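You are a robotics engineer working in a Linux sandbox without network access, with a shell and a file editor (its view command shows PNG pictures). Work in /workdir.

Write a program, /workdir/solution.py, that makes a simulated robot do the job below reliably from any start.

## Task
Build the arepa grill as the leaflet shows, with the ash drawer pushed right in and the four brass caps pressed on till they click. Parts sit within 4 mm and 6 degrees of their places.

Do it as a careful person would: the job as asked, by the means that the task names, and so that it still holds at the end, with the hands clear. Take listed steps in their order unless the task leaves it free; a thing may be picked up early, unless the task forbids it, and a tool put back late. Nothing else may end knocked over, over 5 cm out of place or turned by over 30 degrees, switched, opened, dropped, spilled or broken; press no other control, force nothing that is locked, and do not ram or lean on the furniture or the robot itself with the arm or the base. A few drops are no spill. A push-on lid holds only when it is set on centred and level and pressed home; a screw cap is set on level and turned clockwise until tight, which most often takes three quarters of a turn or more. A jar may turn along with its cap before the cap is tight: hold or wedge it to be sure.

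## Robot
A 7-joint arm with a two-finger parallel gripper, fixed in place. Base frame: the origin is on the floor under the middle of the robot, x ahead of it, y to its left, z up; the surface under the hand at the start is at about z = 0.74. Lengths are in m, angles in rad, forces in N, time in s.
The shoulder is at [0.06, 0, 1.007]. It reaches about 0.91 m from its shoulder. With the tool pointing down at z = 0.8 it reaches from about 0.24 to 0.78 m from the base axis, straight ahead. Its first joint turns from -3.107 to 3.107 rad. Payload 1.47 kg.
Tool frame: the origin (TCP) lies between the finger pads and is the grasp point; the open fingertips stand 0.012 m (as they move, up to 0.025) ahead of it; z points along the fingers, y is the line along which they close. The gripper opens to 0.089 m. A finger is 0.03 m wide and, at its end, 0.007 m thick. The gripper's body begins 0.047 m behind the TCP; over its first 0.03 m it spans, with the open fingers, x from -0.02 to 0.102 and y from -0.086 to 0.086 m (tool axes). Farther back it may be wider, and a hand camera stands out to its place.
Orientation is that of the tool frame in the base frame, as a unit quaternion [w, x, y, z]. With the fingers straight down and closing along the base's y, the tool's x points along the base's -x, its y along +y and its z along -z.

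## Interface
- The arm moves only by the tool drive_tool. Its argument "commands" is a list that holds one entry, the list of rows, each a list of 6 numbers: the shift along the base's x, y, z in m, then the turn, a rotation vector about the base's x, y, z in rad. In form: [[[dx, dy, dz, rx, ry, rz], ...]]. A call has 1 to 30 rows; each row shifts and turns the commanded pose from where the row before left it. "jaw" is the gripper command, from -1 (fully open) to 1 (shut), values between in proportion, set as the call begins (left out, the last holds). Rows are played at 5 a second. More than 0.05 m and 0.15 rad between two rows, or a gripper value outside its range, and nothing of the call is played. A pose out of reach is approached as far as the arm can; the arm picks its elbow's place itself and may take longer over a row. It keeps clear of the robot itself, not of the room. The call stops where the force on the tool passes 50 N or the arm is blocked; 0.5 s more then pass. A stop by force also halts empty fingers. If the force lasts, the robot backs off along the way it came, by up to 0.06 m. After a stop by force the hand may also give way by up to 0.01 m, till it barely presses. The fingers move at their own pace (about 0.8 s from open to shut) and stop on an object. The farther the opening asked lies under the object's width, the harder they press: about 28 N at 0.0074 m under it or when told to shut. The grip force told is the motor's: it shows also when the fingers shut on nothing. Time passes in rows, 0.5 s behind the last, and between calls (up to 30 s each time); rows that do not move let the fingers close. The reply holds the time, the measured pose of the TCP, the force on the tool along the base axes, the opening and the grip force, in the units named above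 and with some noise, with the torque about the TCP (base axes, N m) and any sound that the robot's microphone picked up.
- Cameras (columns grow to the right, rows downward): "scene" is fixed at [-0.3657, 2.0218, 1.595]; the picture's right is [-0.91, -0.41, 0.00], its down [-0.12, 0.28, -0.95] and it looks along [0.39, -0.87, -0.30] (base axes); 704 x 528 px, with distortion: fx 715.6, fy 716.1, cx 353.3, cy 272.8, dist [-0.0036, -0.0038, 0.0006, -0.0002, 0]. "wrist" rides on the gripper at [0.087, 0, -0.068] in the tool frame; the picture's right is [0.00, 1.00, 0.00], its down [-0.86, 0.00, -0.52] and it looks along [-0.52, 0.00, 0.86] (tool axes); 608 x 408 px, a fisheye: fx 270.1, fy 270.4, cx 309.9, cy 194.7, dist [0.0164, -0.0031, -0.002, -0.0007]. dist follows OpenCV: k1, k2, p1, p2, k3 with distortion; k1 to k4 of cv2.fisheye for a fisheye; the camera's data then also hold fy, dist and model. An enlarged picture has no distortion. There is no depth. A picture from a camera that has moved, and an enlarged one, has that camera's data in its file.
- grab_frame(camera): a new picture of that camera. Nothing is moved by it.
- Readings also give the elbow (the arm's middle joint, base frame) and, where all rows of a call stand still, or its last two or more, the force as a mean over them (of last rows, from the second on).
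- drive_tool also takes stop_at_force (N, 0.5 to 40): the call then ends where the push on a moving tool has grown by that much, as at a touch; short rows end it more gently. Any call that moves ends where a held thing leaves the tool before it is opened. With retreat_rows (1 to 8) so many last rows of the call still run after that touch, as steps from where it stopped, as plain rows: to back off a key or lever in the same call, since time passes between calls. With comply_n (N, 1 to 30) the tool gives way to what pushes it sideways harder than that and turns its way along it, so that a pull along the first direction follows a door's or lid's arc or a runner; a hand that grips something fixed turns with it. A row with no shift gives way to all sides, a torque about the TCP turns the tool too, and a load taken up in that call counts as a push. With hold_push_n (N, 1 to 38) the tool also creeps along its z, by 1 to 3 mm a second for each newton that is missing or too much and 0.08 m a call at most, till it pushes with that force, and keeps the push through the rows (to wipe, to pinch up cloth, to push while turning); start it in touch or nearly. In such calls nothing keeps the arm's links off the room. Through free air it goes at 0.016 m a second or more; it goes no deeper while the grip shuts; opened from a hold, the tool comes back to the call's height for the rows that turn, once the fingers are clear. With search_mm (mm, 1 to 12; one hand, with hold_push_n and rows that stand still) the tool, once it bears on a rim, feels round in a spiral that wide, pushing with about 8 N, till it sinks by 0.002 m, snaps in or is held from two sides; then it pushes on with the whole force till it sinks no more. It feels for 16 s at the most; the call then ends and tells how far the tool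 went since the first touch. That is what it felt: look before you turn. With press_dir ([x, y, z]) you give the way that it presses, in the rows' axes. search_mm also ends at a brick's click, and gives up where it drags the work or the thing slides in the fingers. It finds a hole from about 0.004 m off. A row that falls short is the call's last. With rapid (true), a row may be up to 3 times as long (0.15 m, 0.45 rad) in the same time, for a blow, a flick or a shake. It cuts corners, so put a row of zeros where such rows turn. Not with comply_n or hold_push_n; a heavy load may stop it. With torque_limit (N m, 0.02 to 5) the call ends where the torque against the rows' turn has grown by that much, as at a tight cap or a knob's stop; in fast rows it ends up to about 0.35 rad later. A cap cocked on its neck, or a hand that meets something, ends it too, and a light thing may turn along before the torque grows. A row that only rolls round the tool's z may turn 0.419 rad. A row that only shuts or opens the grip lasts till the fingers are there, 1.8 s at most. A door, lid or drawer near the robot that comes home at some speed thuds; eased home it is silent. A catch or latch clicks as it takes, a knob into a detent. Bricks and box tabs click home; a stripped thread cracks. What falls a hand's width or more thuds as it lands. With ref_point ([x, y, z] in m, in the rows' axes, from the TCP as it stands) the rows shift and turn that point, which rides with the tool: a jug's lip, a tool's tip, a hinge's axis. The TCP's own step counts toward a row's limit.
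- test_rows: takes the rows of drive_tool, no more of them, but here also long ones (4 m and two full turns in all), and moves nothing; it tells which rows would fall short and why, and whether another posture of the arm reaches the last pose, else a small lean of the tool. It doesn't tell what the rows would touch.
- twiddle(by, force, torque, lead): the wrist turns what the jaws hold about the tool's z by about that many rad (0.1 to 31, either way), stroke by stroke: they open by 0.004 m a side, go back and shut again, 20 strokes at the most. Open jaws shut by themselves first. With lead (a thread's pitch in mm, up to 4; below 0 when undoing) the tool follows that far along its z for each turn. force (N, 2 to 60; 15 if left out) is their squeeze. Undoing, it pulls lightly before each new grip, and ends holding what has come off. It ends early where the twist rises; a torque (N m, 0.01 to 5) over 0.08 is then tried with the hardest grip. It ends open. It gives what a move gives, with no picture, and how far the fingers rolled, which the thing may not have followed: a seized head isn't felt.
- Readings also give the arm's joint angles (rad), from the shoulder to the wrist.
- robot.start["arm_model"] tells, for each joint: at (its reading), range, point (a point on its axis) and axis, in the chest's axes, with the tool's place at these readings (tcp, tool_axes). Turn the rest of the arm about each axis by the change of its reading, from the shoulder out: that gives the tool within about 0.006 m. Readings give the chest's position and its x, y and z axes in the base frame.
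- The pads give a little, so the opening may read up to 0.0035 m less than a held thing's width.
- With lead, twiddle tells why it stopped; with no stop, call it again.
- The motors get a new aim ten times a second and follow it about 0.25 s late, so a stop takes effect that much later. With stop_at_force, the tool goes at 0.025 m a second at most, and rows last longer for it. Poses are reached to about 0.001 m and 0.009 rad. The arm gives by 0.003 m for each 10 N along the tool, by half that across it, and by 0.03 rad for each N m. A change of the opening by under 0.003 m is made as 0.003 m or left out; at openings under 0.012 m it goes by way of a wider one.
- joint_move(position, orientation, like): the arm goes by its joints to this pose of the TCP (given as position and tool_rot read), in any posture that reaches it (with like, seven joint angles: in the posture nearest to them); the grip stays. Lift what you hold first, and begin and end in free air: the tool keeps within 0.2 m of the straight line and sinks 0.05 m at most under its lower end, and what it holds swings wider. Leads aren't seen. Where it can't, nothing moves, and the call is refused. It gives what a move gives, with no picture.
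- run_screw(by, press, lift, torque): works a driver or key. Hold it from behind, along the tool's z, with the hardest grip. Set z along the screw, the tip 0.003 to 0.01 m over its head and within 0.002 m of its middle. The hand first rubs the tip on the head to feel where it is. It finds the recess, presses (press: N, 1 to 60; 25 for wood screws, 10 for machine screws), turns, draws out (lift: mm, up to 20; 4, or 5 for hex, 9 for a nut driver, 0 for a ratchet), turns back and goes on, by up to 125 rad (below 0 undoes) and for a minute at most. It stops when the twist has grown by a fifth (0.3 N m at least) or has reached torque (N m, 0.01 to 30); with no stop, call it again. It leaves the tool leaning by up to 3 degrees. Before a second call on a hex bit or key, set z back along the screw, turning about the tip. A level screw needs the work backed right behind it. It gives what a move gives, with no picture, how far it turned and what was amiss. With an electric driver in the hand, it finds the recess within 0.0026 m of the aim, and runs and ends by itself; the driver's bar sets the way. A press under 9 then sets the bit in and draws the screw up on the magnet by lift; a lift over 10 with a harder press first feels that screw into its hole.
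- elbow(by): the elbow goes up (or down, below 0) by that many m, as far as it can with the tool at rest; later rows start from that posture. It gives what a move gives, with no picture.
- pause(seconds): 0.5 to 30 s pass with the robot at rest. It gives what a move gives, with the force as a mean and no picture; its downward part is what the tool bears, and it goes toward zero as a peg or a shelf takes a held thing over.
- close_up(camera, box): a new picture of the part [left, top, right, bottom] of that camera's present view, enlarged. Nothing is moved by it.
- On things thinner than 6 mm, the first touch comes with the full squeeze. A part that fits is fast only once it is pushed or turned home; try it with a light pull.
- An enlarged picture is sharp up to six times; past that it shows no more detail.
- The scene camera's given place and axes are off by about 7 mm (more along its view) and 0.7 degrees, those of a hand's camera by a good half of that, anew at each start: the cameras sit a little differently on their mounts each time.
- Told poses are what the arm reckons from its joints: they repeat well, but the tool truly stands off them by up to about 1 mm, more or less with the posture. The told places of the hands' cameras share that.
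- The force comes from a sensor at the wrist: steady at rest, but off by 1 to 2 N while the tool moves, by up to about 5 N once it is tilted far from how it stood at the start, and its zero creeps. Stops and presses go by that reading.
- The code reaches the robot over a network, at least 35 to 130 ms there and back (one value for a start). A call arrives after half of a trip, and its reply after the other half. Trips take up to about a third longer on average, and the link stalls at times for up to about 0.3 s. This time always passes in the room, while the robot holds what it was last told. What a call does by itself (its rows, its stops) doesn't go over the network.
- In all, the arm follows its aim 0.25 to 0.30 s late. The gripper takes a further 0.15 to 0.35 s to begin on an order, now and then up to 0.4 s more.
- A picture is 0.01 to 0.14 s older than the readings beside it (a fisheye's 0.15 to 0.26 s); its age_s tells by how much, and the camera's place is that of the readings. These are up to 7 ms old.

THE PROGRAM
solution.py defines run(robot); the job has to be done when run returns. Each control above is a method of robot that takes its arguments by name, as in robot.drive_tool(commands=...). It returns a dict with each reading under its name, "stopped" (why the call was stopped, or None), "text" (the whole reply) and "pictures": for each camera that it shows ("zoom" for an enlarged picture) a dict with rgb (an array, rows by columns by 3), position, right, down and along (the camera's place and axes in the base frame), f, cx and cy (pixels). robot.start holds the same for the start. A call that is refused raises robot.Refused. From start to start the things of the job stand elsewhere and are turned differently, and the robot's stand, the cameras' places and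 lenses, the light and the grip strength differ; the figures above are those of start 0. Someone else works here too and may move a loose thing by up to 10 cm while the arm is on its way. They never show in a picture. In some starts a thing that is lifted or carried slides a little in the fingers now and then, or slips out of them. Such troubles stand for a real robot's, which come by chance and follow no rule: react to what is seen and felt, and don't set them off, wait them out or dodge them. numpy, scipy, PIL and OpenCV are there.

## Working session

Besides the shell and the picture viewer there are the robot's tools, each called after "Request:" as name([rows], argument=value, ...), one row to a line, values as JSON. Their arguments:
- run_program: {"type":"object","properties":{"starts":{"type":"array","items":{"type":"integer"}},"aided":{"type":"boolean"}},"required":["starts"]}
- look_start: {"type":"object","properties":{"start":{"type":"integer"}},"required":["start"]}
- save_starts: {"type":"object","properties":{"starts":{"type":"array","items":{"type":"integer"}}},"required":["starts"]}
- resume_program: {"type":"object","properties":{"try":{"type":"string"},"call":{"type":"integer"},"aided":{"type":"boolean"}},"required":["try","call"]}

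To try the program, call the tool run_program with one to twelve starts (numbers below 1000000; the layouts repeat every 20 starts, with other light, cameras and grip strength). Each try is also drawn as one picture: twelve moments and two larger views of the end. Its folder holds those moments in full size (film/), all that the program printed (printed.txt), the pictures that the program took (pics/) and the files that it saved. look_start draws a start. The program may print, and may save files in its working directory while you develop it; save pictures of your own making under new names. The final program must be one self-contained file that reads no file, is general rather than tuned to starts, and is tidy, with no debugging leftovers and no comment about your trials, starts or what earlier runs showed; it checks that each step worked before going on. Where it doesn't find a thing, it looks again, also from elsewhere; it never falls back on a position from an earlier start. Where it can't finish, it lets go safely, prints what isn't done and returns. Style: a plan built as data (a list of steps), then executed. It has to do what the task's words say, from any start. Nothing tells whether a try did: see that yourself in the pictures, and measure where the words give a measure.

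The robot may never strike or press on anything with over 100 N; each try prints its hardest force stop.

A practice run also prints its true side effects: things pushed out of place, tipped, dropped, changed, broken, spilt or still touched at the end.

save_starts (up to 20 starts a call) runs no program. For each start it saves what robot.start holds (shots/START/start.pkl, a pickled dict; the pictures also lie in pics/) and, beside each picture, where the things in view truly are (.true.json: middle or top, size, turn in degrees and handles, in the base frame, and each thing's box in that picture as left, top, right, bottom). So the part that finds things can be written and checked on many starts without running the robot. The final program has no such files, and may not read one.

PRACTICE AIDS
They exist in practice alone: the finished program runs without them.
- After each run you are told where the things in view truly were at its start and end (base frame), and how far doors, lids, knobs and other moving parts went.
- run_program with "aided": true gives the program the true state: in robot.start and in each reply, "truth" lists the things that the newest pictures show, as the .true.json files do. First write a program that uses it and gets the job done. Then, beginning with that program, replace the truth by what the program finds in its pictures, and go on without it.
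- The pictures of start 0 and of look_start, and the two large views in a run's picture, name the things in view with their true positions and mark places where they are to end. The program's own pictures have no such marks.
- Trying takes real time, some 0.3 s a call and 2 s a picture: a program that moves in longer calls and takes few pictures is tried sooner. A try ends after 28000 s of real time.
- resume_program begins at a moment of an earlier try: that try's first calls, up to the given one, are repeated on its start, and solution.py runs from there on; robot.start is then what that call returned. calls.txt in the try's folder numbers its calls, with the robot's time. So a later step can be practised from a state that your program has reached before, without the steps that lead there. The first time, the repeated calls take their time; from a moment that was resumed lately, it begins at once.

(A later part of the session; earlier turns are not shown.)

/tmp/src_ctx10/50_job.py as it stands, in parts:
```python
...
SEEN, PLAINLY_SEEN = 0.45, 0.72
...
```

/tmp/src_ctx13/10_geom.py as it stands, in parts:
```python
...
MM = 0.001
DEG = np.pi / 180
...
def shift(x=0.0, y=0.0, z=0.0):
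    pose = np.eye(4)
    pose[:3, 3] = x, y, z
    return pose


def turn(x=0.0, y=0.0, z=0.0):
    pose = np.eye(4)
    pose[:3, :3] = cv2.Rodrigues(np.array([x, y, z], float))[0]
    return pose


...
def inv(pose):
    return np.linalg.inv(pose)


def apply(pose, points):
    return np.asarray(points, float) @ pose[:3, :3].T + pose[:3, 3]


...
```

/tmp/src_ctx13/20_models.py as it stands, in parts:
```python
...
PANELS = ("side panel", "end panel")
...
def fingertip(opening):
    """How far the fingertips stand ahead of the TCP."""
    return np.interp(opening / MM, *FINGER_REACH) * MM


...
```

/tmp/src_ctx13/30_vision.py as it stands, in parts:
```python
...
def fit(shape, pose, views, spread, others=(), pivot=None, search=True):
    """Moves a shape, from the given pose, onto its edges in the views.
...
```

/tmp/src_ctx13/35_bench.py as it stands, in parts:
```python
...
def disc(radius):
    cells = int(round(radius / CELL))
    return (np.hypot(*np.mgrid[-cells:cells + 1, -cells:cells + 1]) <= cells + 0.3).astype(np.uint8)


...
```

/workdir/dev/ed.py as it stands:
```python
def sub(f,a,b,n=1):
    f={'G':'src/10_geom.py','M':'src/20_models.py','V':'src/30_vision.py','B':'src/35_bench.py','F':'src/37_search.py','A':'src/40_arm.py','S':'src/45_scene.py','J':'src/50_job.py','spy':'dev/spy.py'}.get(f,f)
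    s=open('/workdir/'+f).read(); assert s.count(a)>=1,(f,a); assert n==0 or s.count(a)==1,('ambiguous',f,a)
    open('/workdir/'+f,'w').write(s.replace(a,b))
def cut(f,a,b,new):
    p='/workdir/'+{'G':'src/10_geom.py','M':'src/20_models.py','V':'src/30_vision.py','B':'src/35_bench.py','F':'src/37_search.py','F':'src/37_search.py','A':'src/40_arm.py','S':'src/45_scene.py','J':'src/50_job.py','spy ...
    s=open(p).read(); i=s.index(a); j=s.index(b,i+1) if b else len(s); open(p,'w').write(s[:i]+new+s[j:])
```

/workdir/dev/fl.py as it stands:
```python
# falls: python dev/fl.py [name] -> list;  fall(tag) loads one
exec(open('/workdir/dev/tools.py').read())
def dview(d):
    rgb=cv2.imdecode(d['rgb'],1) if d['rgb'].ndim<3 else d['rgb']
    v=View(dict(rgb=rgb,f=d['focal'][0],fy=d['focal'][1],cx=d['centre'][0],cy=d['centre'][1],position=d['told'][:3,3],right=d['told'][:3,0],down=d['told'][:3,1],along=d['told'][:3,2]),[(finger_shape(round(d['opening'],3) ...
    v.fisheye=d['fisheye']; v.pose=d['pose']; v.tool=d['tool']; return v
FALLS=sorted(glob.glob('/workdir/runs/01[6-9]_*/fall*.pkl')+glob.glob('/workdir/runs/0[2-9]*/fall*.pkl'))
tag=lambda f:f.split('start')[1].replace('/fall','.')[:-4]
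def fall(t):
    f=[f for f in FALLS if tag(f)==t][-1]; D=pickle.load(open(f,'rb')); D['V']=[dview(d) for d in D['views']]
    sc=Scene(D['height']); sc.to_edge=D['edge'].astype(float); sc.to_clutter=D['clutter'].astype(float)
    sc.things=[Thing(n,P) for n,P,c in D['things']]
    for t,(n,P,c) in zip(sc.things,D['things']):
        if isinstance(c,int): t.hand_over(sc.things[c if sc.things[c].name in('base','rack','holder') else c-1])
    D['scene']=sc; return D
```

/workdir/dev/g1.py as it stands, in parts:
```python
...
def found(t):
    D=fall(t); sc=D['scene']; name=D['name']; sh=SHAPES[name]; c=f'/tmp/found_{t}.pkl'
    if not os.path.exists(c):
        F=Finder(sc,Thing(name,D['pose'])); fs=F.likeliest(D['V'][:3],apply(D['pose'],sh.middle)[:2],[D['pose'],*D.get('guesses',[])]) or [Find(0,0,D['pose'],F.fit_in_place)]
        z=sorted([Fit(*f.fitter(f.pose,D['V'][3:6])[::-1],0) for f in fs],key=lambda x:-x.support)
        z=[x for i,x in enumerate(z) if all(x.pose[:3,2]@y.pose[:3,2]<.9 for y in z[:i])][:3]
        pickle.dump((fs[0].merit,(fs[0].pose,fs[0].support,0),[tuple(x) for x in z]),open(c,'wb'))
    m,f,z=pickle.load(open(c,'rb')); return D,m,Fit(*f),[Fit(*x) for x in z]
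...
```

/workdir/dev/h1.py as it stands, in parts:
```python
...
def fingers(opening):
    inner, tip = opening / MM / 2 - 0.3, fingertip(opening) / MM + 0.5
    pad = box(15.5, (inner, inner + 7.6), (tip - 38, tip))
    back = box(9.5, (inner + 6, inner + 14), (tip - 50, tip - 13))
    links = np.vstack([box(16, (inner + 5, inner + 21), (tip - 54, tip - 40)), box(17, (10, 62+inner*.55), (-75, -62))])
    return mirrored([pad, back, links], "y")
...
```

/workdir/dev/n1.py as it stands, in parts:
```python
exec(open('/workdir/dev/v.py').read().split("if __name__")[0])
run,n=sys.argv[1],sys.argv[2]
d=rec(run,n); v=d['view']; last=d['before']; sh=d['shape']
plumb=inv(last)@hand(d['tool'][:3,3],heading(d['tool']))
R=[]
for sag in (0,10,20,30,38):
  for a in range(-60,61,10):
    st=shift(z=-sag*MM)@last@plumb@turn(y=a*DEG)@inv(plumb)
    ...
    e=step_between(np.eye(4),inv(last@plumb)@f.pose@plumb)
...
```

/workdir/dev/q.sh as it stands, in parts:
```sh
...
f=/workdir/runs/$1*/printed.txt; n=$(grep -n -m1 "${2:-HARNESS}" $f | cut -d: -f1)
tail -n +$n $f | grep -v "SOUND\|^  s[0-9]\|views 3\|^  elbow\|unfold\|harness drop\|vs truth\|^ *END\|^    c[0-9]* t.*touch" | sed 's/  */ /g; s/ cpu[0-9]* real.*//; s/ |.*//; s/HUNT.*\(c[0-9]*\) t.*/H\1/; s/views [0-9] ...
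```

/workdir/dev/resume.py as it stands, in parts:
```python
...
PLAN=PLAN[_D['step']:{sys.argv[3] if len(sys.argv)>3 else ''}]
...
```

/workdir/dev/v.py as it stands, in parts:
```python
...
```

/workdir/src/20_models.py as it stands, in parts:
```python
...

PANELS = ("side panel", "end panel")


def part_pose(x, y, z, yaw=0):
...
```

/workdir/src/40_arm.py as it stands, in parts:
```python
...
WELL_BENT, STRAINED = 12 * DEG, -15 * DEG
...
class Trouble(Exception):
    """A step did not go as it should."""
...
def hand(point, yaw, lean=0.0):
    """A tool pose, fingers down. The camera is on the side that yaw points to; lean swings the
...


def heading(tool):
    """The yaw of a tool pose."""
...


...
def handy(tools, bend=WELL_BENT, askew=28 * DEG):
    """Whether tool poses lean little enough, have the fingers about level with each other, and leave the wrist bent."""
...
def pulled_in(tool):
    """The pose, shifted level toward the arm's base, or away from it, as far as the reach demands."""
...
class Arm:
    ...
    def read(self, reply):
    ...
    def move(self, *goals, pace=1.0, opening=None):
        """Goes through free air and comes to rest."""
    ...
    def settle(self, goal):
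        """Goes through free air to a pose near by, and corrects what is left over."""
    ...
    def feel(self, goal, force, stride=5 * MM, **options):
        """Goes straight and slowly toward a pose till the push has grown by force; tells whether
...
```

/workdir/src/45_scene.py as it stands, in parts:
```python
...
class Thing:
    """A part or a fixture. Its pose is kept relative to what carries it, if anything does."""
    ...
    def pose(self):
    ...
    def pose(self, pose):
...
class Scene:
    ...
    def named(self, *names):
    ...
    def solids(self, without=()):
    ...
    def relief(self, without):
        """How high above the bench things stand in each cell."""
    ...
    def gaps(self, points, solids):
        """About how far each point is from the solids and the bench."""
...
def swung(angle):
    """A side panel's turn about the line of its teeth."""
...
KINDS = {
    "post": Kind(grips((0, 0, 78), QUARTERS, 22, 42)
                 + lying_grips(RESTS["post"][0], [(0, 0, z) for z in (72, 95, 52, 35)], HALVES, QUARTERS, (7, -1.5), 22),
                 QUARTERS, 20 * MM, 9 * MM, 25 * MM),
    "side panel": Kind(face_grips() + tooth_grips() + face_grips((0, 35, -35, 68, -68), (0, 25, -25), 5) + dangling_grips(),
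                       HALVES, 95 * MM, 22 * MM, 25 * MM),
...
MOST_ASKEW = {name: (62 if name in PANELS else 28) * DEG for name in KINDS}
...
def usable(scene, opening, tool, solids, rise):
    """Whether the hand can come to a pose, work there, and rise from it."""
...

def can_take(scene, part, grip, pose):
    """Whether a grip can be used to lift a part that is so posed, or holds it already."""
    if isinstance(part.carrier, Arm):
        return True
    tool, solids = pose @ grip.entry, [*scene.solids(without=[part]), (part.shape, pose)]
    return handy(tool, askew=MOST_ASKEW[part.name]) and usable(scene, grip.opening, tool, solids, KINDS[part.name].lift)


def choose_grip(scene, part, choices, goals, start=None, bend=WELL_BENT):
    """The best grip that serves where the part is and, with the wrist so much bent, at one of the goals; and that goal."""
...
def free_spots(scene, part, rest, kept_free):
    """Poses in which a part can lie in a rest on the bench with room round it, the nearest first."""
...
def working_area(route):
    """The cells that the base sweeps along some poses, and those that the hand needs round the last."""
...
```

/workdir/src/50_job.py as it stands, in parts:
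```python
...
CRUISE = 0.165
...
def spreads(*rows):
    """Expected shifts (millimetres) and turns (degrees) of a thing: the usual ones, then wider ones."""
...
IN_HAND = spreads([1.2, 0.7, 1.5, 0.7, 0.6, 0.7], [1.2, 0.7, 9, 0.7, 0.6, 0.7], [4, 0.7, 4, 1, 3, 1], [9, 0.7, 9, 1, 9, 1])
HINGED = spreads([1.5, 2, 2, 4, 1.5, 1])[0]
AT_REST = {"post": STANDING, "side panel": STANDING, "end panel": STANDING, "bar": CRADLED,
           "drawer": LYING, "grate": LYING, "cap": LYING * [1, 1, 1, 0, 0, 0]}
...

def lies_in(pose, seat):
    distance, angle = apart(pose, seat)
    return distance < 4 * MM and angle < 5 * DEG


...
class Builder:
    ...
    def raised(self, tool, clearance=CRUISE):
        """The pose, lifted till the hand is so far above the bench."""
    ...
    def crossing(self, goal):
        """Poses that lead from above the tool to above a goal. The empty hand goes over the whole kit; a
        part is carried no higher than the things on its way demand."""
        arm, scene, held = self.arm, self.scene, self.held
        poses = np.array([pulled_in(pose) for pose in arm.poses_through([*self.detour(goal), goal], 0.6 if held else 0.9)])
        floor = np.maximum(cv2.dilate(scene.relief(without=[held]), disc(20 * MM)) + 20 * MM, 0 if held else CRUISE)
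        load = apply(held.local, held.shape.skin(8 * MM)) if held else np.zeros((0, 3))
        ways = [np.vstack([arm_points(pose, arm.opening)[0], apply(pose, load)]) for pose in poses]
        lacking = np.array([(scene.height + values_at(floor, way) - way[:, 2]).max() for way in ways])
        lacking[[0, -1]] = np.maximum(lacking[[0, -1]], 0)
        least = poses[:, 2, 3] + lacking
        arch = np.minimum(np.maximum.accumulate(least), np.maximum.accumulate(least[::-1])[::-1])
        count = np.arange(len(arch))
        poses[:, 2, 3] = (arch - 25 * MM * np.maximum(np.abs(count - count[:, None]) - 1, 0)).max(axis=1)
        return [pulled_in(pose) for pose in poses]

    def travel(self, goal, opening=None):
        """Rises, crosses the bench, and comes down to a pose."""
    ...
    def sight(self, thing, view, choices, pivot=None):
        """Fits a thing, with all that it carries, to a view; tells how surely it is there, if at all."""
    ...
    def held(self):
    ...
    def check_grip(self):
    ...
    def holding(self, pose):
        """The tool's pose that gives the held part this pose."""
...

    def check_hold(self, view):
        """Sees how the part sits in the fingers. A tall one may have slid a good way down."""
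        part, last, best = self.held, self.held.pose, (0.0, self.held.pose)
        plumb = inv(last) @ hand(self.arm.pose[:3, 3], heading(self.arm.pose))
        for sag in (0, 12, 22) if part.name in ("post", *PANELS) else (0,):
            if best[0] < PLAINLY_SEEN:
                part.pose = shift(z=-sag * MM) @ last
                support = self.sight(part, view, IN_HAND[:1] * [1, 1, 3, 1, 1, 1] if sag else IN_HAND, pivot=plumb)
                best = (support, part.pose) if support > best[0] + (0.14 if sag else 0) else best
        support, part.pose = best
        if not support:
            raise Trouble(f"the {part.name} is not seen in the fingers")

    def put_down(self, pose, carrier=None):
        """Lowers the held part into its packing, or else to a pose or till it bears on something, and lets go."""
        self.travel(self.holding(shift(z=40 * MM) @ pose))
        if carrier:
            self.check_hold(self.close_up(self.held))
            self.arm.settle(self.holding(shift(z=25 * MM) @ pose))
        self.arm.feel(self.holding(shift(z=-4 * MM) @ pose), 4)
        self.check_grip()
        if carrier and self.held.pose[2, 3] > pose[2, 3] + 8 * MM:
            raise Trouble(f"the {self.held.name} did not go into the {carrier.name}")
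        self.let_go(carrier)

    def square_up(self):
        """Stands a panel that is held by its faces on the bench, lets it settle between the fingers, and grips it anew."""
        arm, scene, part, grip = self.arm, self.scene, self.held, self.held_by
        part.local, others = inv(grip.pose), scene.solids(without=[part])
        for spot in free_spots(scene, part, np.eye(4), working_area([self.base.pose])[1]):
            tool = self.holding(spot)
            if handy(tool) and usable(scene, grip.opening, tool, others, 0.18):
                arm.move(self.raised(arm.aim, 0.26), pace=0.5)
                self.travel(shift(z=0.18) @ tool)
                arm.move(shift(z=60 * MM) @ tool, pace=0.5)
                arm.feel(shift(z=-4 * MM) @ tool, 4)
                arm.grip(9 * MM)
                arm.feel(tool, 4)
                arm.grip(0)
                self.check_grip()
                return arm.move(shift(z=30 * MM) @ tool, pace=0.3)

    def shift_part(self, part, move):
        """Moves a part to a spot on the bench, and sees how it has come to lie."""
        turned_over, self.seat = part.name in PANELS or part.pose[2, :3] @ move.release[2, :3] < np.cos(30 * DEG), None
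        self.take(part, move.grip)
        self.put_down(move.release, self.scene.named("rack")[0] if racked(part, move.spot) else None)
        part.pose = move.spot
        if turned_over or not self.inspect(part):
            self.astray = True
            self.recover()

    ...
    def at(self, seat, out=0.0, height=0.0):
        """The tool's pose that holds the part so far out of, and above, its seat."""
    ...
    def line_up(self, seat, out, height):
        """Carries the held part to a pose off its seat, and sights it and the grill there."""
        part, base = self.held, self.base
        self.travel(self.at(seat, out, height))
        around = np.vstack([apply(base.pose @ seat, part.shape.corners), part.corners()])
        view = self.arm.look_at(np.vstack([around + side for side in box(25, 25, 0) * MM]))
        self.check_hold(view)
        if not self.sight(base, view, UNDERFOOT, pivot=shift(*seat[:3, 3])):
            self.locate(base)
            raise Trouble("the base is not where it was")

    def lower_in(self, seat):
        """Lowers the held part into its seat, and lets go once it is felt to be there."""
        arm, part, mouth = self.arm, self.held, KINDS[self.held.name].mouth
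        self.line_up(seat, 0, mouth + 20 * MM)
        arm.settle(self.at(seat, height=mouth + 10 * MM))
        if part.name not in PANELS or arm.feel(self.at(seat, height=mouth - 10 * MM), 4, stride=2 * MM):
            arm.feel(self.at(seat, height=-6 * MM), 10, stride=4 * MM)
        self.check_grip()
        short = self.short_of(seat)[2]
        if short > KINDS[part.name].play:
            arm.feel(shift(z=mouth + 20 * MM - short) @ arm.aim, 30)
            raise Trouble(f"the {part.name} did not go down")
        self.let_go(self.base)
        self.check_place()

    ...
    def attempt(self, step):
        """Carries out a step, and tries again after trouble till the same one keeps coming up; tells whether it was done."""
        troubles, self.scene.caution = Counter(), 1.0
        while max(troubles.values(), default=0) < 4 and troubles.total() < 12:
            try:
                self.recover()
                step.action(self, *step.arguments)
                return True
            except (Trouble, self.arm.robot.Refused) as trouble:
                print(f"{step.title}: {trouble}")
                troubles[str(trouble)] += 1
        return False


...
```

View /workdir/pics/m.png

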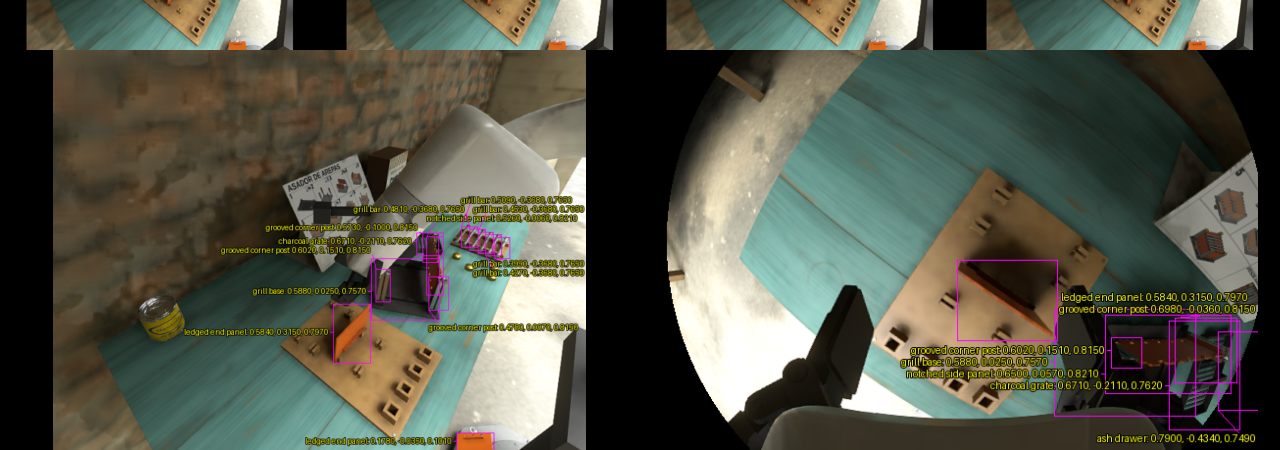

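```bash
cd /workdir && cp -r src /tmp/src_ctx14 && python - <<'E'
exec(open('/workdir/dev/ed.py').read())
sub('M','''PANELS = ("side panel", "end panel")
''','''PANELS = ("side panel", "end panel")
TALL_PARTS = ("post", *PANELS)
''')
sub('S','''def can_take(scene, part, grip, pose):''','''def between_pads(grip):
    """Points in the room that the fingers sweep as they close, in the tool's axes."""
    aside = np.arange(grip.width / 2 + 1 * MM, grip.opening / 2, 1.5 * MM)
    behind_tips = fingertip(grip.width) - np.array([4, 12, 24]) * MM
    return np.array(list(itertools.product((-12 * MM, 0, 12 * MM), (*aside, *-aside), behind_tips)))


def can_take(scene, part, grip, pose):''')
sub('S','''    tool, solids = pose @ grip.entry, [*scene.solids(without=[part]), (part.shape, pose)]
    return handy(tool, askew=MOST_ASKEW[part.name]) and usable(scene, grip.opening, tool, solids, KINDS[part.name].lift)
''','''    tool, others = pose @ grip.entry, scene.solids(without=[part])
    return (handy(tool, askew=MOST_ASKEW[part.name])
            and usable(scene, grip.opening, tool, [*others, (part.shape, pose)], KINDS[part.name].lift)
            and scene.gaps(apply(tool, between_pads(grip)), others).min() > 0)
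''')
sub('J','''HINGED = spreads([1.5, 2, 2, 4, 1.5, 1])[0]
''','''SLID, HINGED = spreads([1.5, 0.7, 4, 0.7, 3, 0.7], [1.5, 2, 2, 4, 1.5, 1])
''')
sub('J','''def lies_in(pose, seat):''','''def berth(part):
    """How far above other things a part is carried: a tall one may hang lower than is thought."""
    return (45 if part.name in TALL_PARTS else 20) * MM


def lies_in(pose, seat):''')
sub('J','''        floor = np.maximum(cv2.dilate(scene.relief(without=[held]), disc(20 * MM)) + 20 * MM, 0 if held else CRUISE)
''','''        relief = cv2.dilate(scene.relief(without=[held]), disc(20 * MM))
        floor = relief + berth(held) if held else np.maximum(relief + 20 * MM, CRUISE)
''')
cut('J','''    def check_hold(self, view):''','''    def put_down(self''','''    def check_hold(self, view):
        """Sees how the part sits in the fingers. A tall one may have slid a good way down, and swung."""
        part, last = self.held, self.held.pose
        plumb = inv(last) @ hand(self.arm.pose[:3, 3], heading(self.arm.pose))
        support = self.sight(part, view, IN_HAND, pivot=plumb)
        if support < PLAINLY_SEEN and part.name in TALL_PARTS:
            starts = [last @ plumb @ shift(z=sag * MM) @ turn(y=swing * DEG) @ inv(plumb)
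                      for sag, swing in itertools.product((0, 10, 20, 30), (0, 10, -10, 20, -20, 32, -32))]
            fits = [fit(part.shape, start, [view], SLID, self.scene.solids(without=[part]), plumb) for start in starts]
            best = max(fits, key=lambda found: found.support * min(found.samples / 50, 1))
            if best.support > max(support + 0.14, PLAINLY_SEEN) and best.samples > 40:
                part.pose, support = best.pose, best.support
        if not support:
            raise Trouble(f"the {part.name} is not seen in the fingers")

''')
cut('J','''    def square_up(self):''','''    def shift_part(self''','''    def square_up(self):
        """Stands a panel that is held by its faces on the bench, lets it settle between the fingers, and grips it anew."""
        arm, scene, part, grip = self.arm, self.scene, self.held, self.held_by
        others, kept_free = scene.solids(without=[part]), working_area([self.base.pose])[1] | (scene.to_edge < 85 * MM)
        for spot in free_spots(scene, part, np.eye(4), kept_free):
            tool, anew = self.holding(spot), spot @ grip.pose
            if all(handy(pose) and usable(scene, grip.opening, pose, others, 0.14) for pose in (tool, anew)):
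                arm.move(self.raised(arm.aim, 0.26), pace=0.5)
                self.travel(shift(z=0.14) @ tool)
                arm.move(shift(z=60 * MM) @ tool, pace=0.5)
                arm.feel(shift(z=-12 * MM) @ tool, 4)
                arm.grip(9 * MM)
                arm.feel(anew, 4)
                arm.grip(0)
                part.pose = spot
                self.check_grip()
                return arm.move(shift(z=30 * MM) @ arm.aim, pace=0.3)

''')
sub('J','''        self.travel(self.at(seat, out, height))
''','''        self.travel(pulled_in(self.at(seat, out, height)))
''')
sub('J','''        self.line_up(seat, 0, mouth + 20 * MM)
        arm.settle(self.at(seat, height=mouth + 10 * MM))
        if part.name not in PANELS or arm.feel(self.at(seat, height=mouth - 10 * MM), 4, stride=2 * MM):
''','''        self.line_up(seat, 0, mouth + berth(part))
        arm.settle(pulled_in(self.at(seat, height=mouth + berth(part) - 10 * MM)))
        easing = ((10 * MM, 4 * MM), (-10 * MM, 2 * MM)) if part.name in PANELS else ()
        if all(arm.feel(self.at(seat, height=mouth + above), 4, stride) for above, stride in easing):
''')
sub('J','''max(troubles.values(), default=0) < 4 and troubles.total() < 12''','''max(troubles.values(), default=0) < 5 and troubles.total() < 15''')
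E
grep -n "IN_HAND" src/*.py; sed -n '/def lower_in/,/def slide_in/p' src/50_job.py; cat dev/k3.py; cat mk.sh
```

```text
src/50_job.py:19:IN_HAND = spreads([1.2, 0.7, 1.5, 0.7, 0.6, 0.7], [1.2, 0.7, 9, 0.7, 0.6, 0.7], [4, 0.7, 4, 1, 3, 1], [9, 0.7, 9, 1, 9, 1])
src/50_job.py:363:        support = self.sight(part, view, IN_HAND, pivot=plumb)
    def lower_in(self, seat):
        """Lowers the held part into its seat, and lets go once it is felt to be there."""
        arm, part, mouth = self.arm, self.held, KINDS[self.held.name].mouth
        self.line_up(seat, 0, mouth + berth(part))
        arm.settle(pulled_in(self.at(seat, height=mouth + berth(part) - 10 * MM)))
        easing = ((10 * MM, 4 * MM), (-10 * MM, 2 * MM)) if part.name in PANELS else ()
        if all(arm.feel(self.at(seat, height=mouth + above), 4, stride) for above, stride in easing):
            arm.feel(self.at(seat, height=-6 * MM), 10, stride=4 * MM)
        self.check_grip()
        short = self.short_of(seat)[2]
        if short > KINDS[part.name].play:
            arm.feel(shift(z=mouth + 20 * MM - short) @ arm.aim, 30)
            raise Trouble(f"the {part.name} did not go down")
        self.let_go(self.base)
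        self.check_place()

    def slide_in(self, seat):
# python dev/k3.py tags -> what the planner would do with the found parts (data/found.pkl)
exec(open('/workdir/dev/fl.py').read())
import time
C=pickle.load(open('/workdir/data/found.pkl','rb'))
def desc(g,P,name):
    t=P@g.entry; return f"cost {g.cost:.1f} w{g.width*1e3:.0f} at {(apply(g.entry,[0,0,fingertip(g.width)])*1e3).round()} lean {180-tilt_of(t)/DEG:.0f} roll {np.arcsin(t[2,1])/DEG:.0f} bend {wrist_bend(t)/DEG:.0f}"
for t in sys.argv[1:]:
    D=fall(t); sc=D['scene']; name=D['name']; P=C.get(t,D.get("found")); t0=time.time()
    if P is None: continue
    part=Thing(name,P); sc.things.append(part); base=sc.named('base')[0]
    seat=[s.arguments[1] for s in PLAN if s.arguments and s.arguments[0]==name]
    seat=[s for s in seat if not any(apart(base.pose@s,o.pose)[0]<.005 for o in sc.named(name) if o is not part)][0]
    goals=[base.pose@seat@turn(z=a*DEG) for a in KINDS[name].turns]; bend=-15*DEG if name in PANELS else WELL_BENT; kf=working_area([base.pose])[1]
    for k in range(4):
        c=choose_grip(sc,part,KINDS[name].grips,goals,bend=bend)
        if c: print(t,name,'tilt',round(tilt_of(part.pose)/DEG),'DIRECT',desc(c[0],part.pose,name),f'> lean {180-tilt_of(c[1]@c[0].pose)/DEG:.0f} bend {wrist_bend(c[1]@c[0].pose)/DEG:.0f}',f'{time.time()-t0:.0f}s',flush=True); break
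        m=first_move(sc,part,kf,lambda spot:choose_grip(sc,part,KINDS[name].grips,goals,spot,bend))
        if m: print(t,name,'MOVE',desc(m.grip,part.pose,name),'to',(apply(m.spot,part.shape.middle)*1e3).round(),'release tilt',round(tilt_of(m.release)/DEG),f'{time.time()-t0:.0f}s',flush=True); part.pose=m.spot; continue
        s=next(shoves(sc,part),None)
        sc.caution=max(sc.caution-1/3,0)
        if s is None: print(t,name,'STUCK',f'{time.time()-t0:.0f}s'); continue
        d=s[1]; print(t,name,'SHOVE',(d*1e3).round(),f'{time.time()-t0:.0f}s',flush=True); part.pose=shift(*d*(1-.012*(not lies_flat(part))/np.linalg.norm(d)))@part.pose
#!/bin/sh
# ./mk.sh -> dev build with logging; ./mk.sh final -> clean build
cd /workdir; if [ "$1" = final ]; then cat src/*.py > solution.py; else cat src/*.py dev/spy.py $1 > solution.py; fi; python -m py_compile solution.py
```

```bash
cd /workdir && python - <<'E'
exec(open('/workdir/dev/ed.py').read())
sub('J','''arm.feel(shift(z=mouth + 20 * MM - short) @ arm.aim, 30)''','''arm.feel(shift(z=max(mouth - short, 0) + 15 * MM) @ arm.aim, 30)''')
E
./mk.sh; export OMP_NUM_THREADS=1; grep -n "def fall" -A12 dev/fl.py | cut -c1-220; python dev/k3.py 168.0305 168.0287 168.0393
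```

```text
9:def fall(t):
10-    f=[f for f in FALLS if tag(f)==t][-1]; D=pickle.load(open(f,'rb')); D['V']=[dview(d) for d in D['views']]
11-    sc=Scene(D['height']); sc.to_edge=D['edge'].astype(float); sc.to_clutter=D['clutter'].astype(float)
12-    sc.things=[Thing(n,P) for n,P,c in D['things']]
13-    for t,(n,P,c) in zip(sc.things,D['things']):
14-        if isinstance(c,int): t.hand_over(sc.things[c if sc.things[c].name in('base','rack','holder') else c-1])
15-    D['scene']=sc; return D
168.0305 side panel SHOVE [ 29. 108.   0.] 8s
168.0305 side panel tilt 24 DIRECT cost 1.5 w3 at [18.  0. 79.] lean 45 roll -23 bend 64 > lean 45 bend 40 8s
168.0287 side panel SHOVE [  0. 172.   0.] 6s
168.0287 side panel tilt 25 DIRECT cost 1.5 w3 at [18.  0. 79.] lean 45 roll -24 bend 59 > lean 45 bend 40 6s
168.0393 side panel SHOVE [  0. 172.   0.] 8s
168.0393 side panel tilt 20 DIRECT cost 0.8 w3 at [11.  0. 70.] lean 27 roll -19 bend 75 > lean 25 bend 44 8s
```

```bash
cd /workdir && cat dev/resume.py; ls runs/024_start168/state_* | tr '\n' ' ' | sed 's/runs.024_start168.state_//g'; ls runs/024_start171/state_* | tr '\n' ' ' | sed 's/runs.024_start171.state_//g'; cat > /tmp/a.py <<'E'
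exec(open('/workdir/dev/fl.py').read())
for t in ('168.0287','168.0305'):
    D=fall(t); sc=D['scene']; name=D['name']; part=Thing(name,D['found']); sc.things.append(part); base=sc.base=sc.named('base')[0]
    seat=[s.arguments[1] for s in PLAN if s.arguments and s.arguments[0]==name][0]
    goals=[base.pose@seat@turn(z=a*DEG) for a in (0,180)]
    for p in sc.named(name):
        c=choose_grip(sc,p,KINDS[name].grips,goals,bend=STRAINED); print(t,p is part,c and (c[0].cost,c[0].width,c[0].pose[:3,3]))
E
OMP_NUM_THREADS=1 python /tmp/a.py
```

```text
# python dev/resume.py RUN CALL -> solution.py that carries on from that state
import sys,base64,zlib,os,pickle
raw=open(f'/workdir/runs/{sys.argv[1]}/state_{int(sys.argv[2]):04d}.pkl','rb').read()
open('/tmp/res.py','w').write(f'''
import base64 as _b64,zlib as _zl
_D=_pk.loads(_zl.decompress(_b64.b64decode({base64.b64encode(zlib.compress(raw))!r})))
_init0=Builder.__init__
def _init(self,robot):
    if 'wrist' not in robot.start.get('pictures',{{}}): robot.start=dict(robot.start,pictures=robot.grab_frame(camera='wrist')['pictures'])
    _init0(self,robot); sc=self.scene; sc.height=_D['height']; self.arm.mount_error=_D['err']
    sc.to_edge=_D['edge'].astype(float); sc.to_clutter=_D['clutter'].astype(float)
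    sc.things=[Thing(n,P) for n,P,c in _D['things']]
    for t,(n,P,c) in zip(sc.things,_D['things']):
        if isinstance(c,int): t.hand_over(sc.things[c])
    self.base=sc.named('base')[0]; self.fitted=[sc.things[i] for i in _D['fitted']]; _S['calls']+={int(sys.argv[2])}
    self.arm.look()
    if _D.get('part') and sc.things[_D['part']] not in self.fitted:
        self.part=sc.things[_D['part']]; self.astray=True; self.taken_from=self.part.pose; self.held_by=KINDS[self.part.name].grips[0]
Builder.__init__=_init
PLAN=PLAN[_D['step']:{sys.argv[3] if len(sys.argv)>3 else ''}]
''')
os.system('/workdir/mk.sh /tmp/res.py')
0000.pkl 0002.pkl 0037.pkl 0170.pkl 0179.pkl 0191.pkl 0203.pkl 0232.pkl 0247.pkl 0262.pkl 0277.pkl 0287.pkl 0300.pkl 0305.pkl 0328.pkl 0341.pkl 0351.pkl 0364.pkl 0372.pkl 0385.pkl 0393.pkl 0406.pkl 0000.pkl 0002.pkl 0037.pkl 0146.pkl 0162.pkl 0177.pkl 0194.pkl 0208.pkl 0230.pkl 0248.pkl 0268.pkl 0341.pkl 0429.pkl 0503.pkl 168.0287 False None
168.0287 True None
168.0305 False None
168.0305 True None
```

```bash
cd /workdir && python dev/resume.py 024_start168 287 9
```

```text
(no output)
```

Request:
resume_program(try="024_start168", call=287)

```text
start 168: the program ran to its end; ended at 1099 s after 260 calls; force stops 0; side effects: none; picture: runs/025_start168/film.png
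truly, at the start (base frame, m): grill base middle [0.49, -0.055, 0.757], turned -175.0 degrees; grooved corner post middle [0.385, 0.24, 0.813], turned -90.0 degrees; grooved corner post middle [0.385, 0.186, 0.813], turned -90.0 degrees; grooved corner post middle [0.385, 0.132, 0.813], turned -90.0 degrees; grooved corner post middle [0.385, 0.078, 0.813], turned -90.0 degrees; notched side panel middle [0.639, 0.165, 0.797], turned -90.0 degrees; ledged end panel middle [0.534, 0.165, 0.797], turned -90.0 degrees; notched side panel middle [0.589, 0.165, 0.797], turned -90.0 degrees; ledged end panel middle [0.481, 0.165, 0.797], turned -90.0 degrees; ash drawer middle [0.693, -0.515, 0.749], turned -57.0 degrees; charcoal grate middle [0.575, -0.264, 0.762], turned 18.0 degrees; grill bar middle [0.349, -0.518, 0.765], turned 0.0 degrees; grill bar middle [0.377, -0.518, 0.765], turned 0.0 degrees; grill bar middle [0.403, -0.518, 0.765], turned 0.0 degrees; grill bar middle [0.431, -0.518, 0.765], turned 0.0 degrees; grill bar middle [0.459, -0.518, 0.765], turned 0.0 degrees
truly, at the end (base frame, m): grill base middle [0.561, -0.133, 0.757], turned -82.0 degrees; grooved corner post middle [0.507, -0.246, 0.815], turned -82.0 degrees; grooved corner post middle [0.478, -0.039, 0.815], turned -82.0 degrees; grooved corner post middle [0.645, -0.227, 0.815], turned -82.0 degrees; grooved corner post middle [0.617, -0.02, 0.815], turned 8.0 degrees; notched side panel middle [0.642, 0.15, 0.797], turned -90.0 degrees; ledged end panel middle [0.533, 0.165, 0.797], turned -90.0 degrees; notched side panel middle [0.703, -0.166, 0.748], turned 91.0 degrees; ledged end panel middle [0.481, 0.165, 0.797], turned -90.0 degrees; ash drawer middle [0.693, -0.515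, 0.749], turned -57.0 degrees; charcoal grate middle [0.611, -0.371, 0.762], turned 18.0 degrees; grill bar middle [0.349, -0.518, 0.765], turned 0.0 degrees; grill bar middle [0.377, -0.518, 0.765], turned 0.0 degrees; grill bar middle [0.403, -0.518, 0.765], turned 0.0 degrees; grill bar middle [0.431, -0.518, 0.765], turned 0.0 degrees; grill bar middle [0.459, -0.518, 0.765], turned 0.0 degrees
                                                                                                                                                                                                                                                                                                                                                                                                                                                                                                                                                                                                                                                                                                                                                                                                                                                                                                                                                                                                                                                                                                                                                                                                                                                                                                                                                                                                                                                                                                                                                                                                                                                                                                                                                                                                                                                                                                                                                                                                                                                                             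                                                                                                                                                                                                                                                                                                                                                                                                                                                                                  END c547 t1099 cpu97 real1118 rss447
```

```bash
cd /workdir && grep -v "SOUND\|views 3\|^  elbow\|unfold" runs/025_start168/printed.txt | sed 's/  */ /g; s/ cpu[0-9]* real.*//; s/ |.*//' | cut -c1-170
```

```text
 HUNT side panel c289 t585 from [594 129 911]
 views 6: 0.65 [615 184 63] t25
== side panel 1 of 2 c302 t612
 shove side panel c302 caution 1.00
 c307 t640 at [614.6 82.9 827.1] F[-0.3 1.2 0.3] w0.0 touch 
 HUNT side panel c308 t642 from [615 206 802]
 views 6: 0.81* [615 205 58] t23
 take side panel [597.0 203.8 755.1] cost 7.5 lean 31 w 3 stretch 0.608 roll -66
 s1 c324 side panel sup 0.87/70 d[0.6 -0.3 0.6][0.0 -0.0 -0.1]
 s2 c333 side panel (held) sup 0.37>0.52>0.42>0.51/56 d[-0.6 -1.2 -15.7][0.0 0.0 1.5]
 s3 c333 base sup 0.78/535 d[0.1 -0.2 -0.0][0.0 0.0 -0.2]
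 c335 t708 at [638.4 -192.2 978.4] F[0.4 0.2 -2.0] w3.3 touch 
side panel 1 of 2: the side panel did not go down
 square up c336
 c338 t713 at [545.3 -194.4 998.3] F[0.4 0.5 0.4] w0.0 stopped in row 6: the held thing left the tool; the commanded pose is now the measured one 
side panel 1 of 2: the arm was stopped on its way
 HUNT side panel c339 t715 from [537 -126 969]
 views 6: 0.78 [702 -166 8] t81
== side panel 1 of 2 c354 t747
 take side panel [637.4 165.0 749.8] cost 0.0 lean 0 w 3 stretch 0.530 roll -74
 s4 c357 side panel sup 0.42>0.34/173 UNSEEN d[3.4 -2.0 0.0][0.3 0.2 -0.0]
 s5 c360 rack sup 0.41>0.41/499 UNSEEN d[-0.8 1.0 0.0][0.0 0.0 -0.3]
 s6 c363 rack sup 0.42>0.40/501 UNSEEN d[-1.5 -0.0 0.0][0.0 0.0 -0.5]
 s7 c363 rack sup 0.45>0.45/473 d[-3.0 -0.5 0.0][0.0 0.0 -0.3]
side panel 1 of 2: the side panel was not where it had been
== side panel 1 of 2 c363 t774
 take side panel [376.1 153.7 749.8] cost 0.0 lean 0 w 3 stretch 0.286 roll -64
 s8 c366 side panel sup 0.30>0.45/180 d[2.1 12.2 2.9][3.3 0.5 -0.0]
side panel 1 of 2: the fingers did not close on the part
== side panel 1 of 2 c373 t794
 take side panel [388.3 151.5 752.7] cost 0.8 lean 26 w 3 stretch 0.243 roll -78
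 s9 c375 side panel sup 0.37>0.39/173 UNSEEN d[3.4 7.6 -0.1][7.6 0.7 -0.2]
 s10 c378 rack sup 0.39>0.39/478 UNSEEN d[0.0 -0.1 0.0][0.0 0.0 0.3]
 s11 c381 rack sup 0.40>0.39/508 UNSEEN d[1.4 -1.2 0.0][0.0 0.0 0.2]
 s12 c381 rack sup 0.41>0.39/491 UNSEEN d[-1.8 -1.2 0.0][0.0 0.0 0.1]
 s13 c383 rack sup 0.40>0.40/482 UNSEEN d[-0.3 -0.8 0.0][0.0 0.0 0.1]
 s14 c383 rack sup 0.41>0.40/495 UNSEEN d[2.8 -0.8 0.0][0.0 0.0 0.1]
 s15 c385 rack sup 0.38>0.36/483 UNSEEN d[-0.1 -0.9 0.0][0.0 0.0 -0.0]
 s16 c385 rack sup 0.36>0.37/453 UNSEEN d[-4.8 -1.2 0.0][0.0 0.0 0.1]
 s17 c402 rack sup 0.40>0.40/506 UNSEEN d[-0.4 -1.6 0.0][0.0 0.0 0.2]
 s18 c402 rack sup 0.39>0.39/488 UNSEEN d[-3.6 -1.7 0.0][0.0 0.0 0.0]
 s19 c404 rack sup 0.40>0.40/473 UNSEEN d[-4.4 -1.9 0.0][0.0 0.0 0.4]
 s20 c404 rack sup 0.43>0.43/492 UNSEEN d[-1.4 -1.8 0.0][0.0 0.0 0.3]
 s21 c406 rack sup 0.38>0.33/478 UNSEEN d[4.7 -1.6 0.0][0.0 0.0 -0.0]
 s22 c406 rack sup 0.38>0.39/490 UNSEEN d[-4.0 -1.2 0.0][0.0 0.0 -0.1]
side panel 1 of 2: the rack was not found
== side panel 1 of 2 c406 t851
 take side panel [388.3 151.5 752.7] cost 0.8 lean 25 w 3 stretch 0.335 roll 127
 s23 c411 side panel sup 0.38>0.38/176 UNSEEN d[-0.2 7.8 0.6][7.5 0.3 -0.1]
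 s24 c414 rack sup 0.43>0.43/478 UNSEEN d[-0.0 -0.1 0.0][0.0 0.0 0.3]
 s25 c417 rack sup 0.39>0.39/509 UNSEEN d[1.4 -1.2 0.0][0.0 0.0 0.2]
 s26 c417 rack sup 0.40>0.43/495 UNSEEN d[-0.1 -0.9 0.0][0.0 0.0 -0.1]
 s27 c419 rack sup 0.36>0.36/479 UNSEEN d[1.5 -1.1 0.0][0.0 0.0 -0.2]
 s28 c419 rack sup 0.41>0.41/488 UNSEEN d[3.0 -1.0 0.0][0.0 0.0 0.1]
 s29 c421 rack sup 0.40>0.40/483 UNSEEN d[-0.1 -0.3 0.0][0.0 0.0 -0.1]
 s30 c421 rack sup 0.41>0.41/493 UNSEEN d[16.7 -0.6 0.0][0.0 0.0 -0.0]
 s31 c436 rack sup 0.40>0.40/505 UNSEEN d[-0.6 -1.9 0.0][0.0 0.0 0.2]
 s32 c436 rack sup 0.39>0.39/485 UNSEEN d[-3.8 -2.0 0.0][0.0 0.0 0.1]
 s33 c438 rack sup 0.40>0.38/475 UNSEEN d[-4.2 -2.3 0.0][0.0 0.0 0.2]
 s34 c438 rack sup 0.40>0.40/494 UNSEEN d[-1.0 -2.2 0.0][0.0 0.0 0.3]
 s35 c440 rack sup 0.38>0.38/488 UNSEEN d[-4.7 -1.3 0.0][0.0 0.0 -0.2]
 s36 c440 rack sup 0.35>0.35/468 UNSEEN d[4.0 -2.0 0.0][0.0 0.0 0.3]
side panel 1 of 2: the rack was not found
== side panel 1 of 2 c440 t913
 take side panel [388.3 151.5 752.7] cost 1.5 lean 46 w 3 stretch 0.238 roll -88
 s37 c445 side panel sup 0.33>0.29/177 UNSEEN d[0.3 0.3 0.3][3.3 0.6 -0.2]
 s38 c450 rack sup 0.41>0.41/480 UNSEEN d[0.1 -0.2 0.0][0.0 0.0 0.3]
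 s39 c453 rack sup 0.42>0.41/506 UNSEEN d[1.1 -1.0 0.0][0.0 0.0 0.2]
 s40 c453 rack sup 0.41>0.41/492 UNSEEN d[-1.9 -1.0 0.0][0.0 0.0 0.2]
 s41 c455 rack sup 0.40>0.40/480 UNSEEN d[-0.2 -0.8 0.0][0.0 0.0 0.1]
 s42 c455 rack sup 0.40>0.39/496 UNSEEN d[3.0 -0.8 0.0][0.0 0.0 0.1]
 s43 c457 rack sup 0.35>0.43/482 UNSEEN d[-37.2 -0.4 0.0][0.0 0.0 0.2]
 s44 c457 rack sup 0.35>0.38/552 UNSEEN d[32.7 -0.6 0.0][0.0 0.0 -0.0]
 s45 c474 rack sup 0.39>0.42/505 UNSEEN d[-0.4 -1.7 0.0][0.0 0.0 0.3]
 s46 c474 rack sup 0.39>0.40/483 UNSEEN d[-3.3 -1.8 0.0][0.0 0.0 0.3]
 s47 c476 rack sup 0.40>0.41/478 UNSEEN d[-4.5 -1.3 0.0][0.0 0.0 -0.0]
 s48 c476 rack sup 0.41>0.41/494 UNSEEN d[-1.3 -1.7 0.0][0.0 0.0 0.3]
 s49 c478 rack sup 0.36>0.36/463 UNSEEN d[-7.6 -1.9 0.0][0.0 0.0 0.2]
 s50 c478 rack sup 0.40>0.39/492 UNSEEN d[-2.3 -1.2 0.0][0.0 0.0 -0.0]
side panel 1 of 2: the rack was not found
== side panel 1 of 2 c478 t981
 take side panel [388.3 151.5 752.7] cost 2.0 lean 18 w 19 stretch 0.219 roll 31
 s51 c483 side panel sup 0.33>0.39/275 UNSEEN d[-1.0 7.2 1.7][6.4 0.1 -0.1]
 s52 c486 rack sup 0.40>0.40/480 UNSEEN d[-0.1 -0.3 0.0][0.0 0.0 0.3]
 s53 c489 rack sup 0.40>0.41/509 UNSEEN d[1.3 -1.1 0.0][0.0 0.0 0.3]
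 s54 c489 rack sup 0.43>0.43/491 UNSEEN d[-1.8 -1.3 0.0][0.0 0.0 0.2]
 s55 c491 rack sup 0.38>0.41/473 UNSEEN d[-0.4 -0.7 0.0][0.0 0.0 0.1]
 s56 c491 rack sup 0.42>0.42/489 UNSEEN d[2.7 -0.8 0.0][0.0 0.0 -0.0]
 s57 c493 rack sup 0.37>0.37/481 UNSEEN d[0.2 -0.3 0.0][0.0 0.0 -0.1]
 s58 c493 rack sup 0.38>0.38/490 UNSEEN d[17.0 -1.0 0.0][0.0 0.0 0.1]
 s59 c507 rack sup 0.41>0.41/472 UNSEEN d[-4.0 -2.4 0.0][0.0 0.0 0.3]
 s60 c507 rack sup 0.43>0.42/494 UNSEEN d[-1.0 -2.3 0.0][0.0 0.0 0.2]
 s61 c509 rack sup 0.41>0.41/509 UNSEEN d[-0.7 -2.3 0.0][0.0 0.0 0.1]
 s62 c509 rack sup 0.39>0.41/493 UNSEEN d[-2.1 -2.2 0.0][0.0 0.0 -0.1]
 s63 c511 rack sup 0.38>0.38/458 UNSEEN d[-9.9 -1.7 0.0][0.0 0.0 -0.3]
 s64 c511 rack sup 0.38>0.38/490 UNSEEN d[-4.6 -1.8 0.0][0.0 0.0 -0.4]
side panel 1 of 2: the rack was not found
== side panel 1 of 2 c511 t1034
 take side panel [388.3 151.5 752.7] cost 1.5 lean 45 w 3 stretch 0.387 roll 133
 s65 c514 side panel sup 0.32>0.32/139 UNSEEN d[-1.8 -6.9 0.1][-0.6 -0.2 -0.5]
 s66 c519 rack sup 0.40>0.40/477 UNSEEN d[-0.1 -0.1 0.0][0.0 0.0 0.2]
 s67 c522 rack sup 0.40>0.40/510 UNSEEN d[1.0 -1.2 0.0][0.0 0.0 0.2]
 s68 c522 rack sup 0.39>0.40/492 UNSEEN d[-2.0 -1.2 0.0][0.0 0.0 0.3]
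 s69 c524 rack sup 0.41>0.42/480 UNSEEN d[-0.1 -0.8 0.0][0.0 0.0 0.2]
 s70 c524 rack sup 0.42>0.42/497 UNSEEN d[3.0 -0.7 0.0][0.0 0.0 0.1]
 s71 c526 rack sup 0.39>0.39/483 UNSEEN d[-0.1 -0.6 0.0][0.0 0.0 -0.2]
 s72 c526 rack sup 0.39>0.39/493 UNSEEN d[16.8 -1.0 0.0][0.0 0.0 -0.0]
 s73 c541 rack sup 0.41>0.41/507 UNSEEN d[-0.9 -1.6 0.0][0.0 0.0 0.1]
 s74 c541 rack sup 0.37>0.37/488 UNSEEN d[-4.0 -1.7 0.0][0.0 0.0 0.1]
 s75 c543 rack sup 0.40>0.40/473 UNSEEN d[-4.3 -1.7 0.0][0.0 0.0 0.3]
 s76 c543 rack sup 0.42>0.42/492 UNSEEN d[-1.3 -1.6 0.0][0.0 0.0 0.3]
 s77 c545 rack sup 0.40>0.40/487 UNSEEN d[0.3 -1.4 0.0][0.0 0.0 -0.3]
 s78 c545 rack sup 0.38>0.38/466 UNSEEN d[-1.2 -1.9 0.0][0.0 0.0 -0.1]
side panel 1 of 2: the rack was not found
Not done: side panel 1 of 2, side panel 2 of 2
 END c547 t1099
```

```bash
cd /workdir && export OMP_NUM_THREADS=1; python dev/n1.py 025_start168 2 | head -5; cp pics/m.png /tmp/m1.png; python dev/v.py 025_start168 1 4; python - <<'E'
import cv2,numpy as np
a=cv2.imread('/tmp/m1.png'); b=cv2.imread('/workdir/pics/m.png'); w=1300
cv2.imwrite('/workdir/pics/m.png',np.vstack([cv2.resize(x,(w,int(x.shape[0]*w/x.shape[1]))) for x in (a,b)]))
import re
t=open('/workdir/runs/025_start168/texts.txt').read()
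for b in re.split(r'(?m)^--',t)[1:]:
    n=int(b.split()[0])
    if 326<=n<=338:
        g=lambda k:(re.search(k+r': (.*)',b) or [0,''])[1]
        print(n,b.split('\n')[0][4:50],g('position'),g('wrist_force'),g('wrist_torque'),'w',g('grip_width'))
E
```

```text
0.78 124 start 20 30 [ 3.7  0.5 19.2] [ 2.  38.9 -0.2]
0.75 114 start 30 40 [ 4.1  0.5 25.7] [ 2.2 43.2 -0.4]
0.74 98 start 0 50 [-4.2  0.9  5.8] [ 2.3 46.6 -0.1]
0.73 125 start 10 30 [ 4.1  0.5 14.7] [ 2.  37.2 -0.1]
0.73 84 start 20 50 [-0.7  0.8 18.5] [ 2.4 50.2 -0.4]
326 drive_tool {} [0.6592, 0.2496, 0.886] [0.1, 0.4, 0.1] [-0.05, 0.01, 0.02] w 0.0255
327 drive_tool {} [0.6594, 0.2497, 0.8862] [0.4, 0.7, 0.1] [-0.1, 0.04, 0.05] w 0.0255
328 drive_tool {'stop_at_force': 8} [0.6398, 0.273, 0.8367] [1.4, 1.5, 1.0] [-0.06, -0.02, 0.04] w 0.0261
329 drive_tool {'jaw': 1.0} [0.6413, 0.272, 0.8367] [4.0, 1.8, 1.2] [0.03, -0.23, 0.17] w 0.0033
330 drive_tool {'stop_at_force': 30} [0.6402, 0.2718, 0.8597] [1.7, -0.4, -3.7] [0.09, -0.24, 0.12] w 0.0039
331 drive_tool {} [0.6392, -0.0387, 1.0125] [-0.2, 0.7, -4.0] [0.03, 0.06, -0.03] w 0.0033
332 drive_tool {} [0.6399, -0.1911, 1.0058] [0.5, 0.4, -3.6] [0.05, 0.04, -0.01] w 0.0033
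333 close_up {'camera': 'wrist', 'box': [226, 137,    w 
334 drive_tool {} [0.638, -0.1923, 0.9807] [0.7, 0.7, -3.1] [0.07, 0.0, 0.01] w 0.0033
335 drive_tool {'stop_at_force': 4} [0.6384, -0.1922, 0.9784] [0.4, 0.2, -2.0] [-0.02, -0.01, -0.01] w 0.0033
336 drive_tool {'stop_at_force': 30} [0.6378, -0.1922, 0.9937] [0.6, 0.7, -3.6] [0.02, 0.01, -0.01] w 0.0033
337 drive_tool {} [0.6374, -0.1923, 1.0291] [0.7, 0.7, -3.4] [0.05, 0.0, -0.01] w 0.0033
338 drive_tool {} [0.5453, -0.1944, 0.9983] [0.4, 0.5, 0.4] [-0.04, 0.06, -0.04] w 0.0
```

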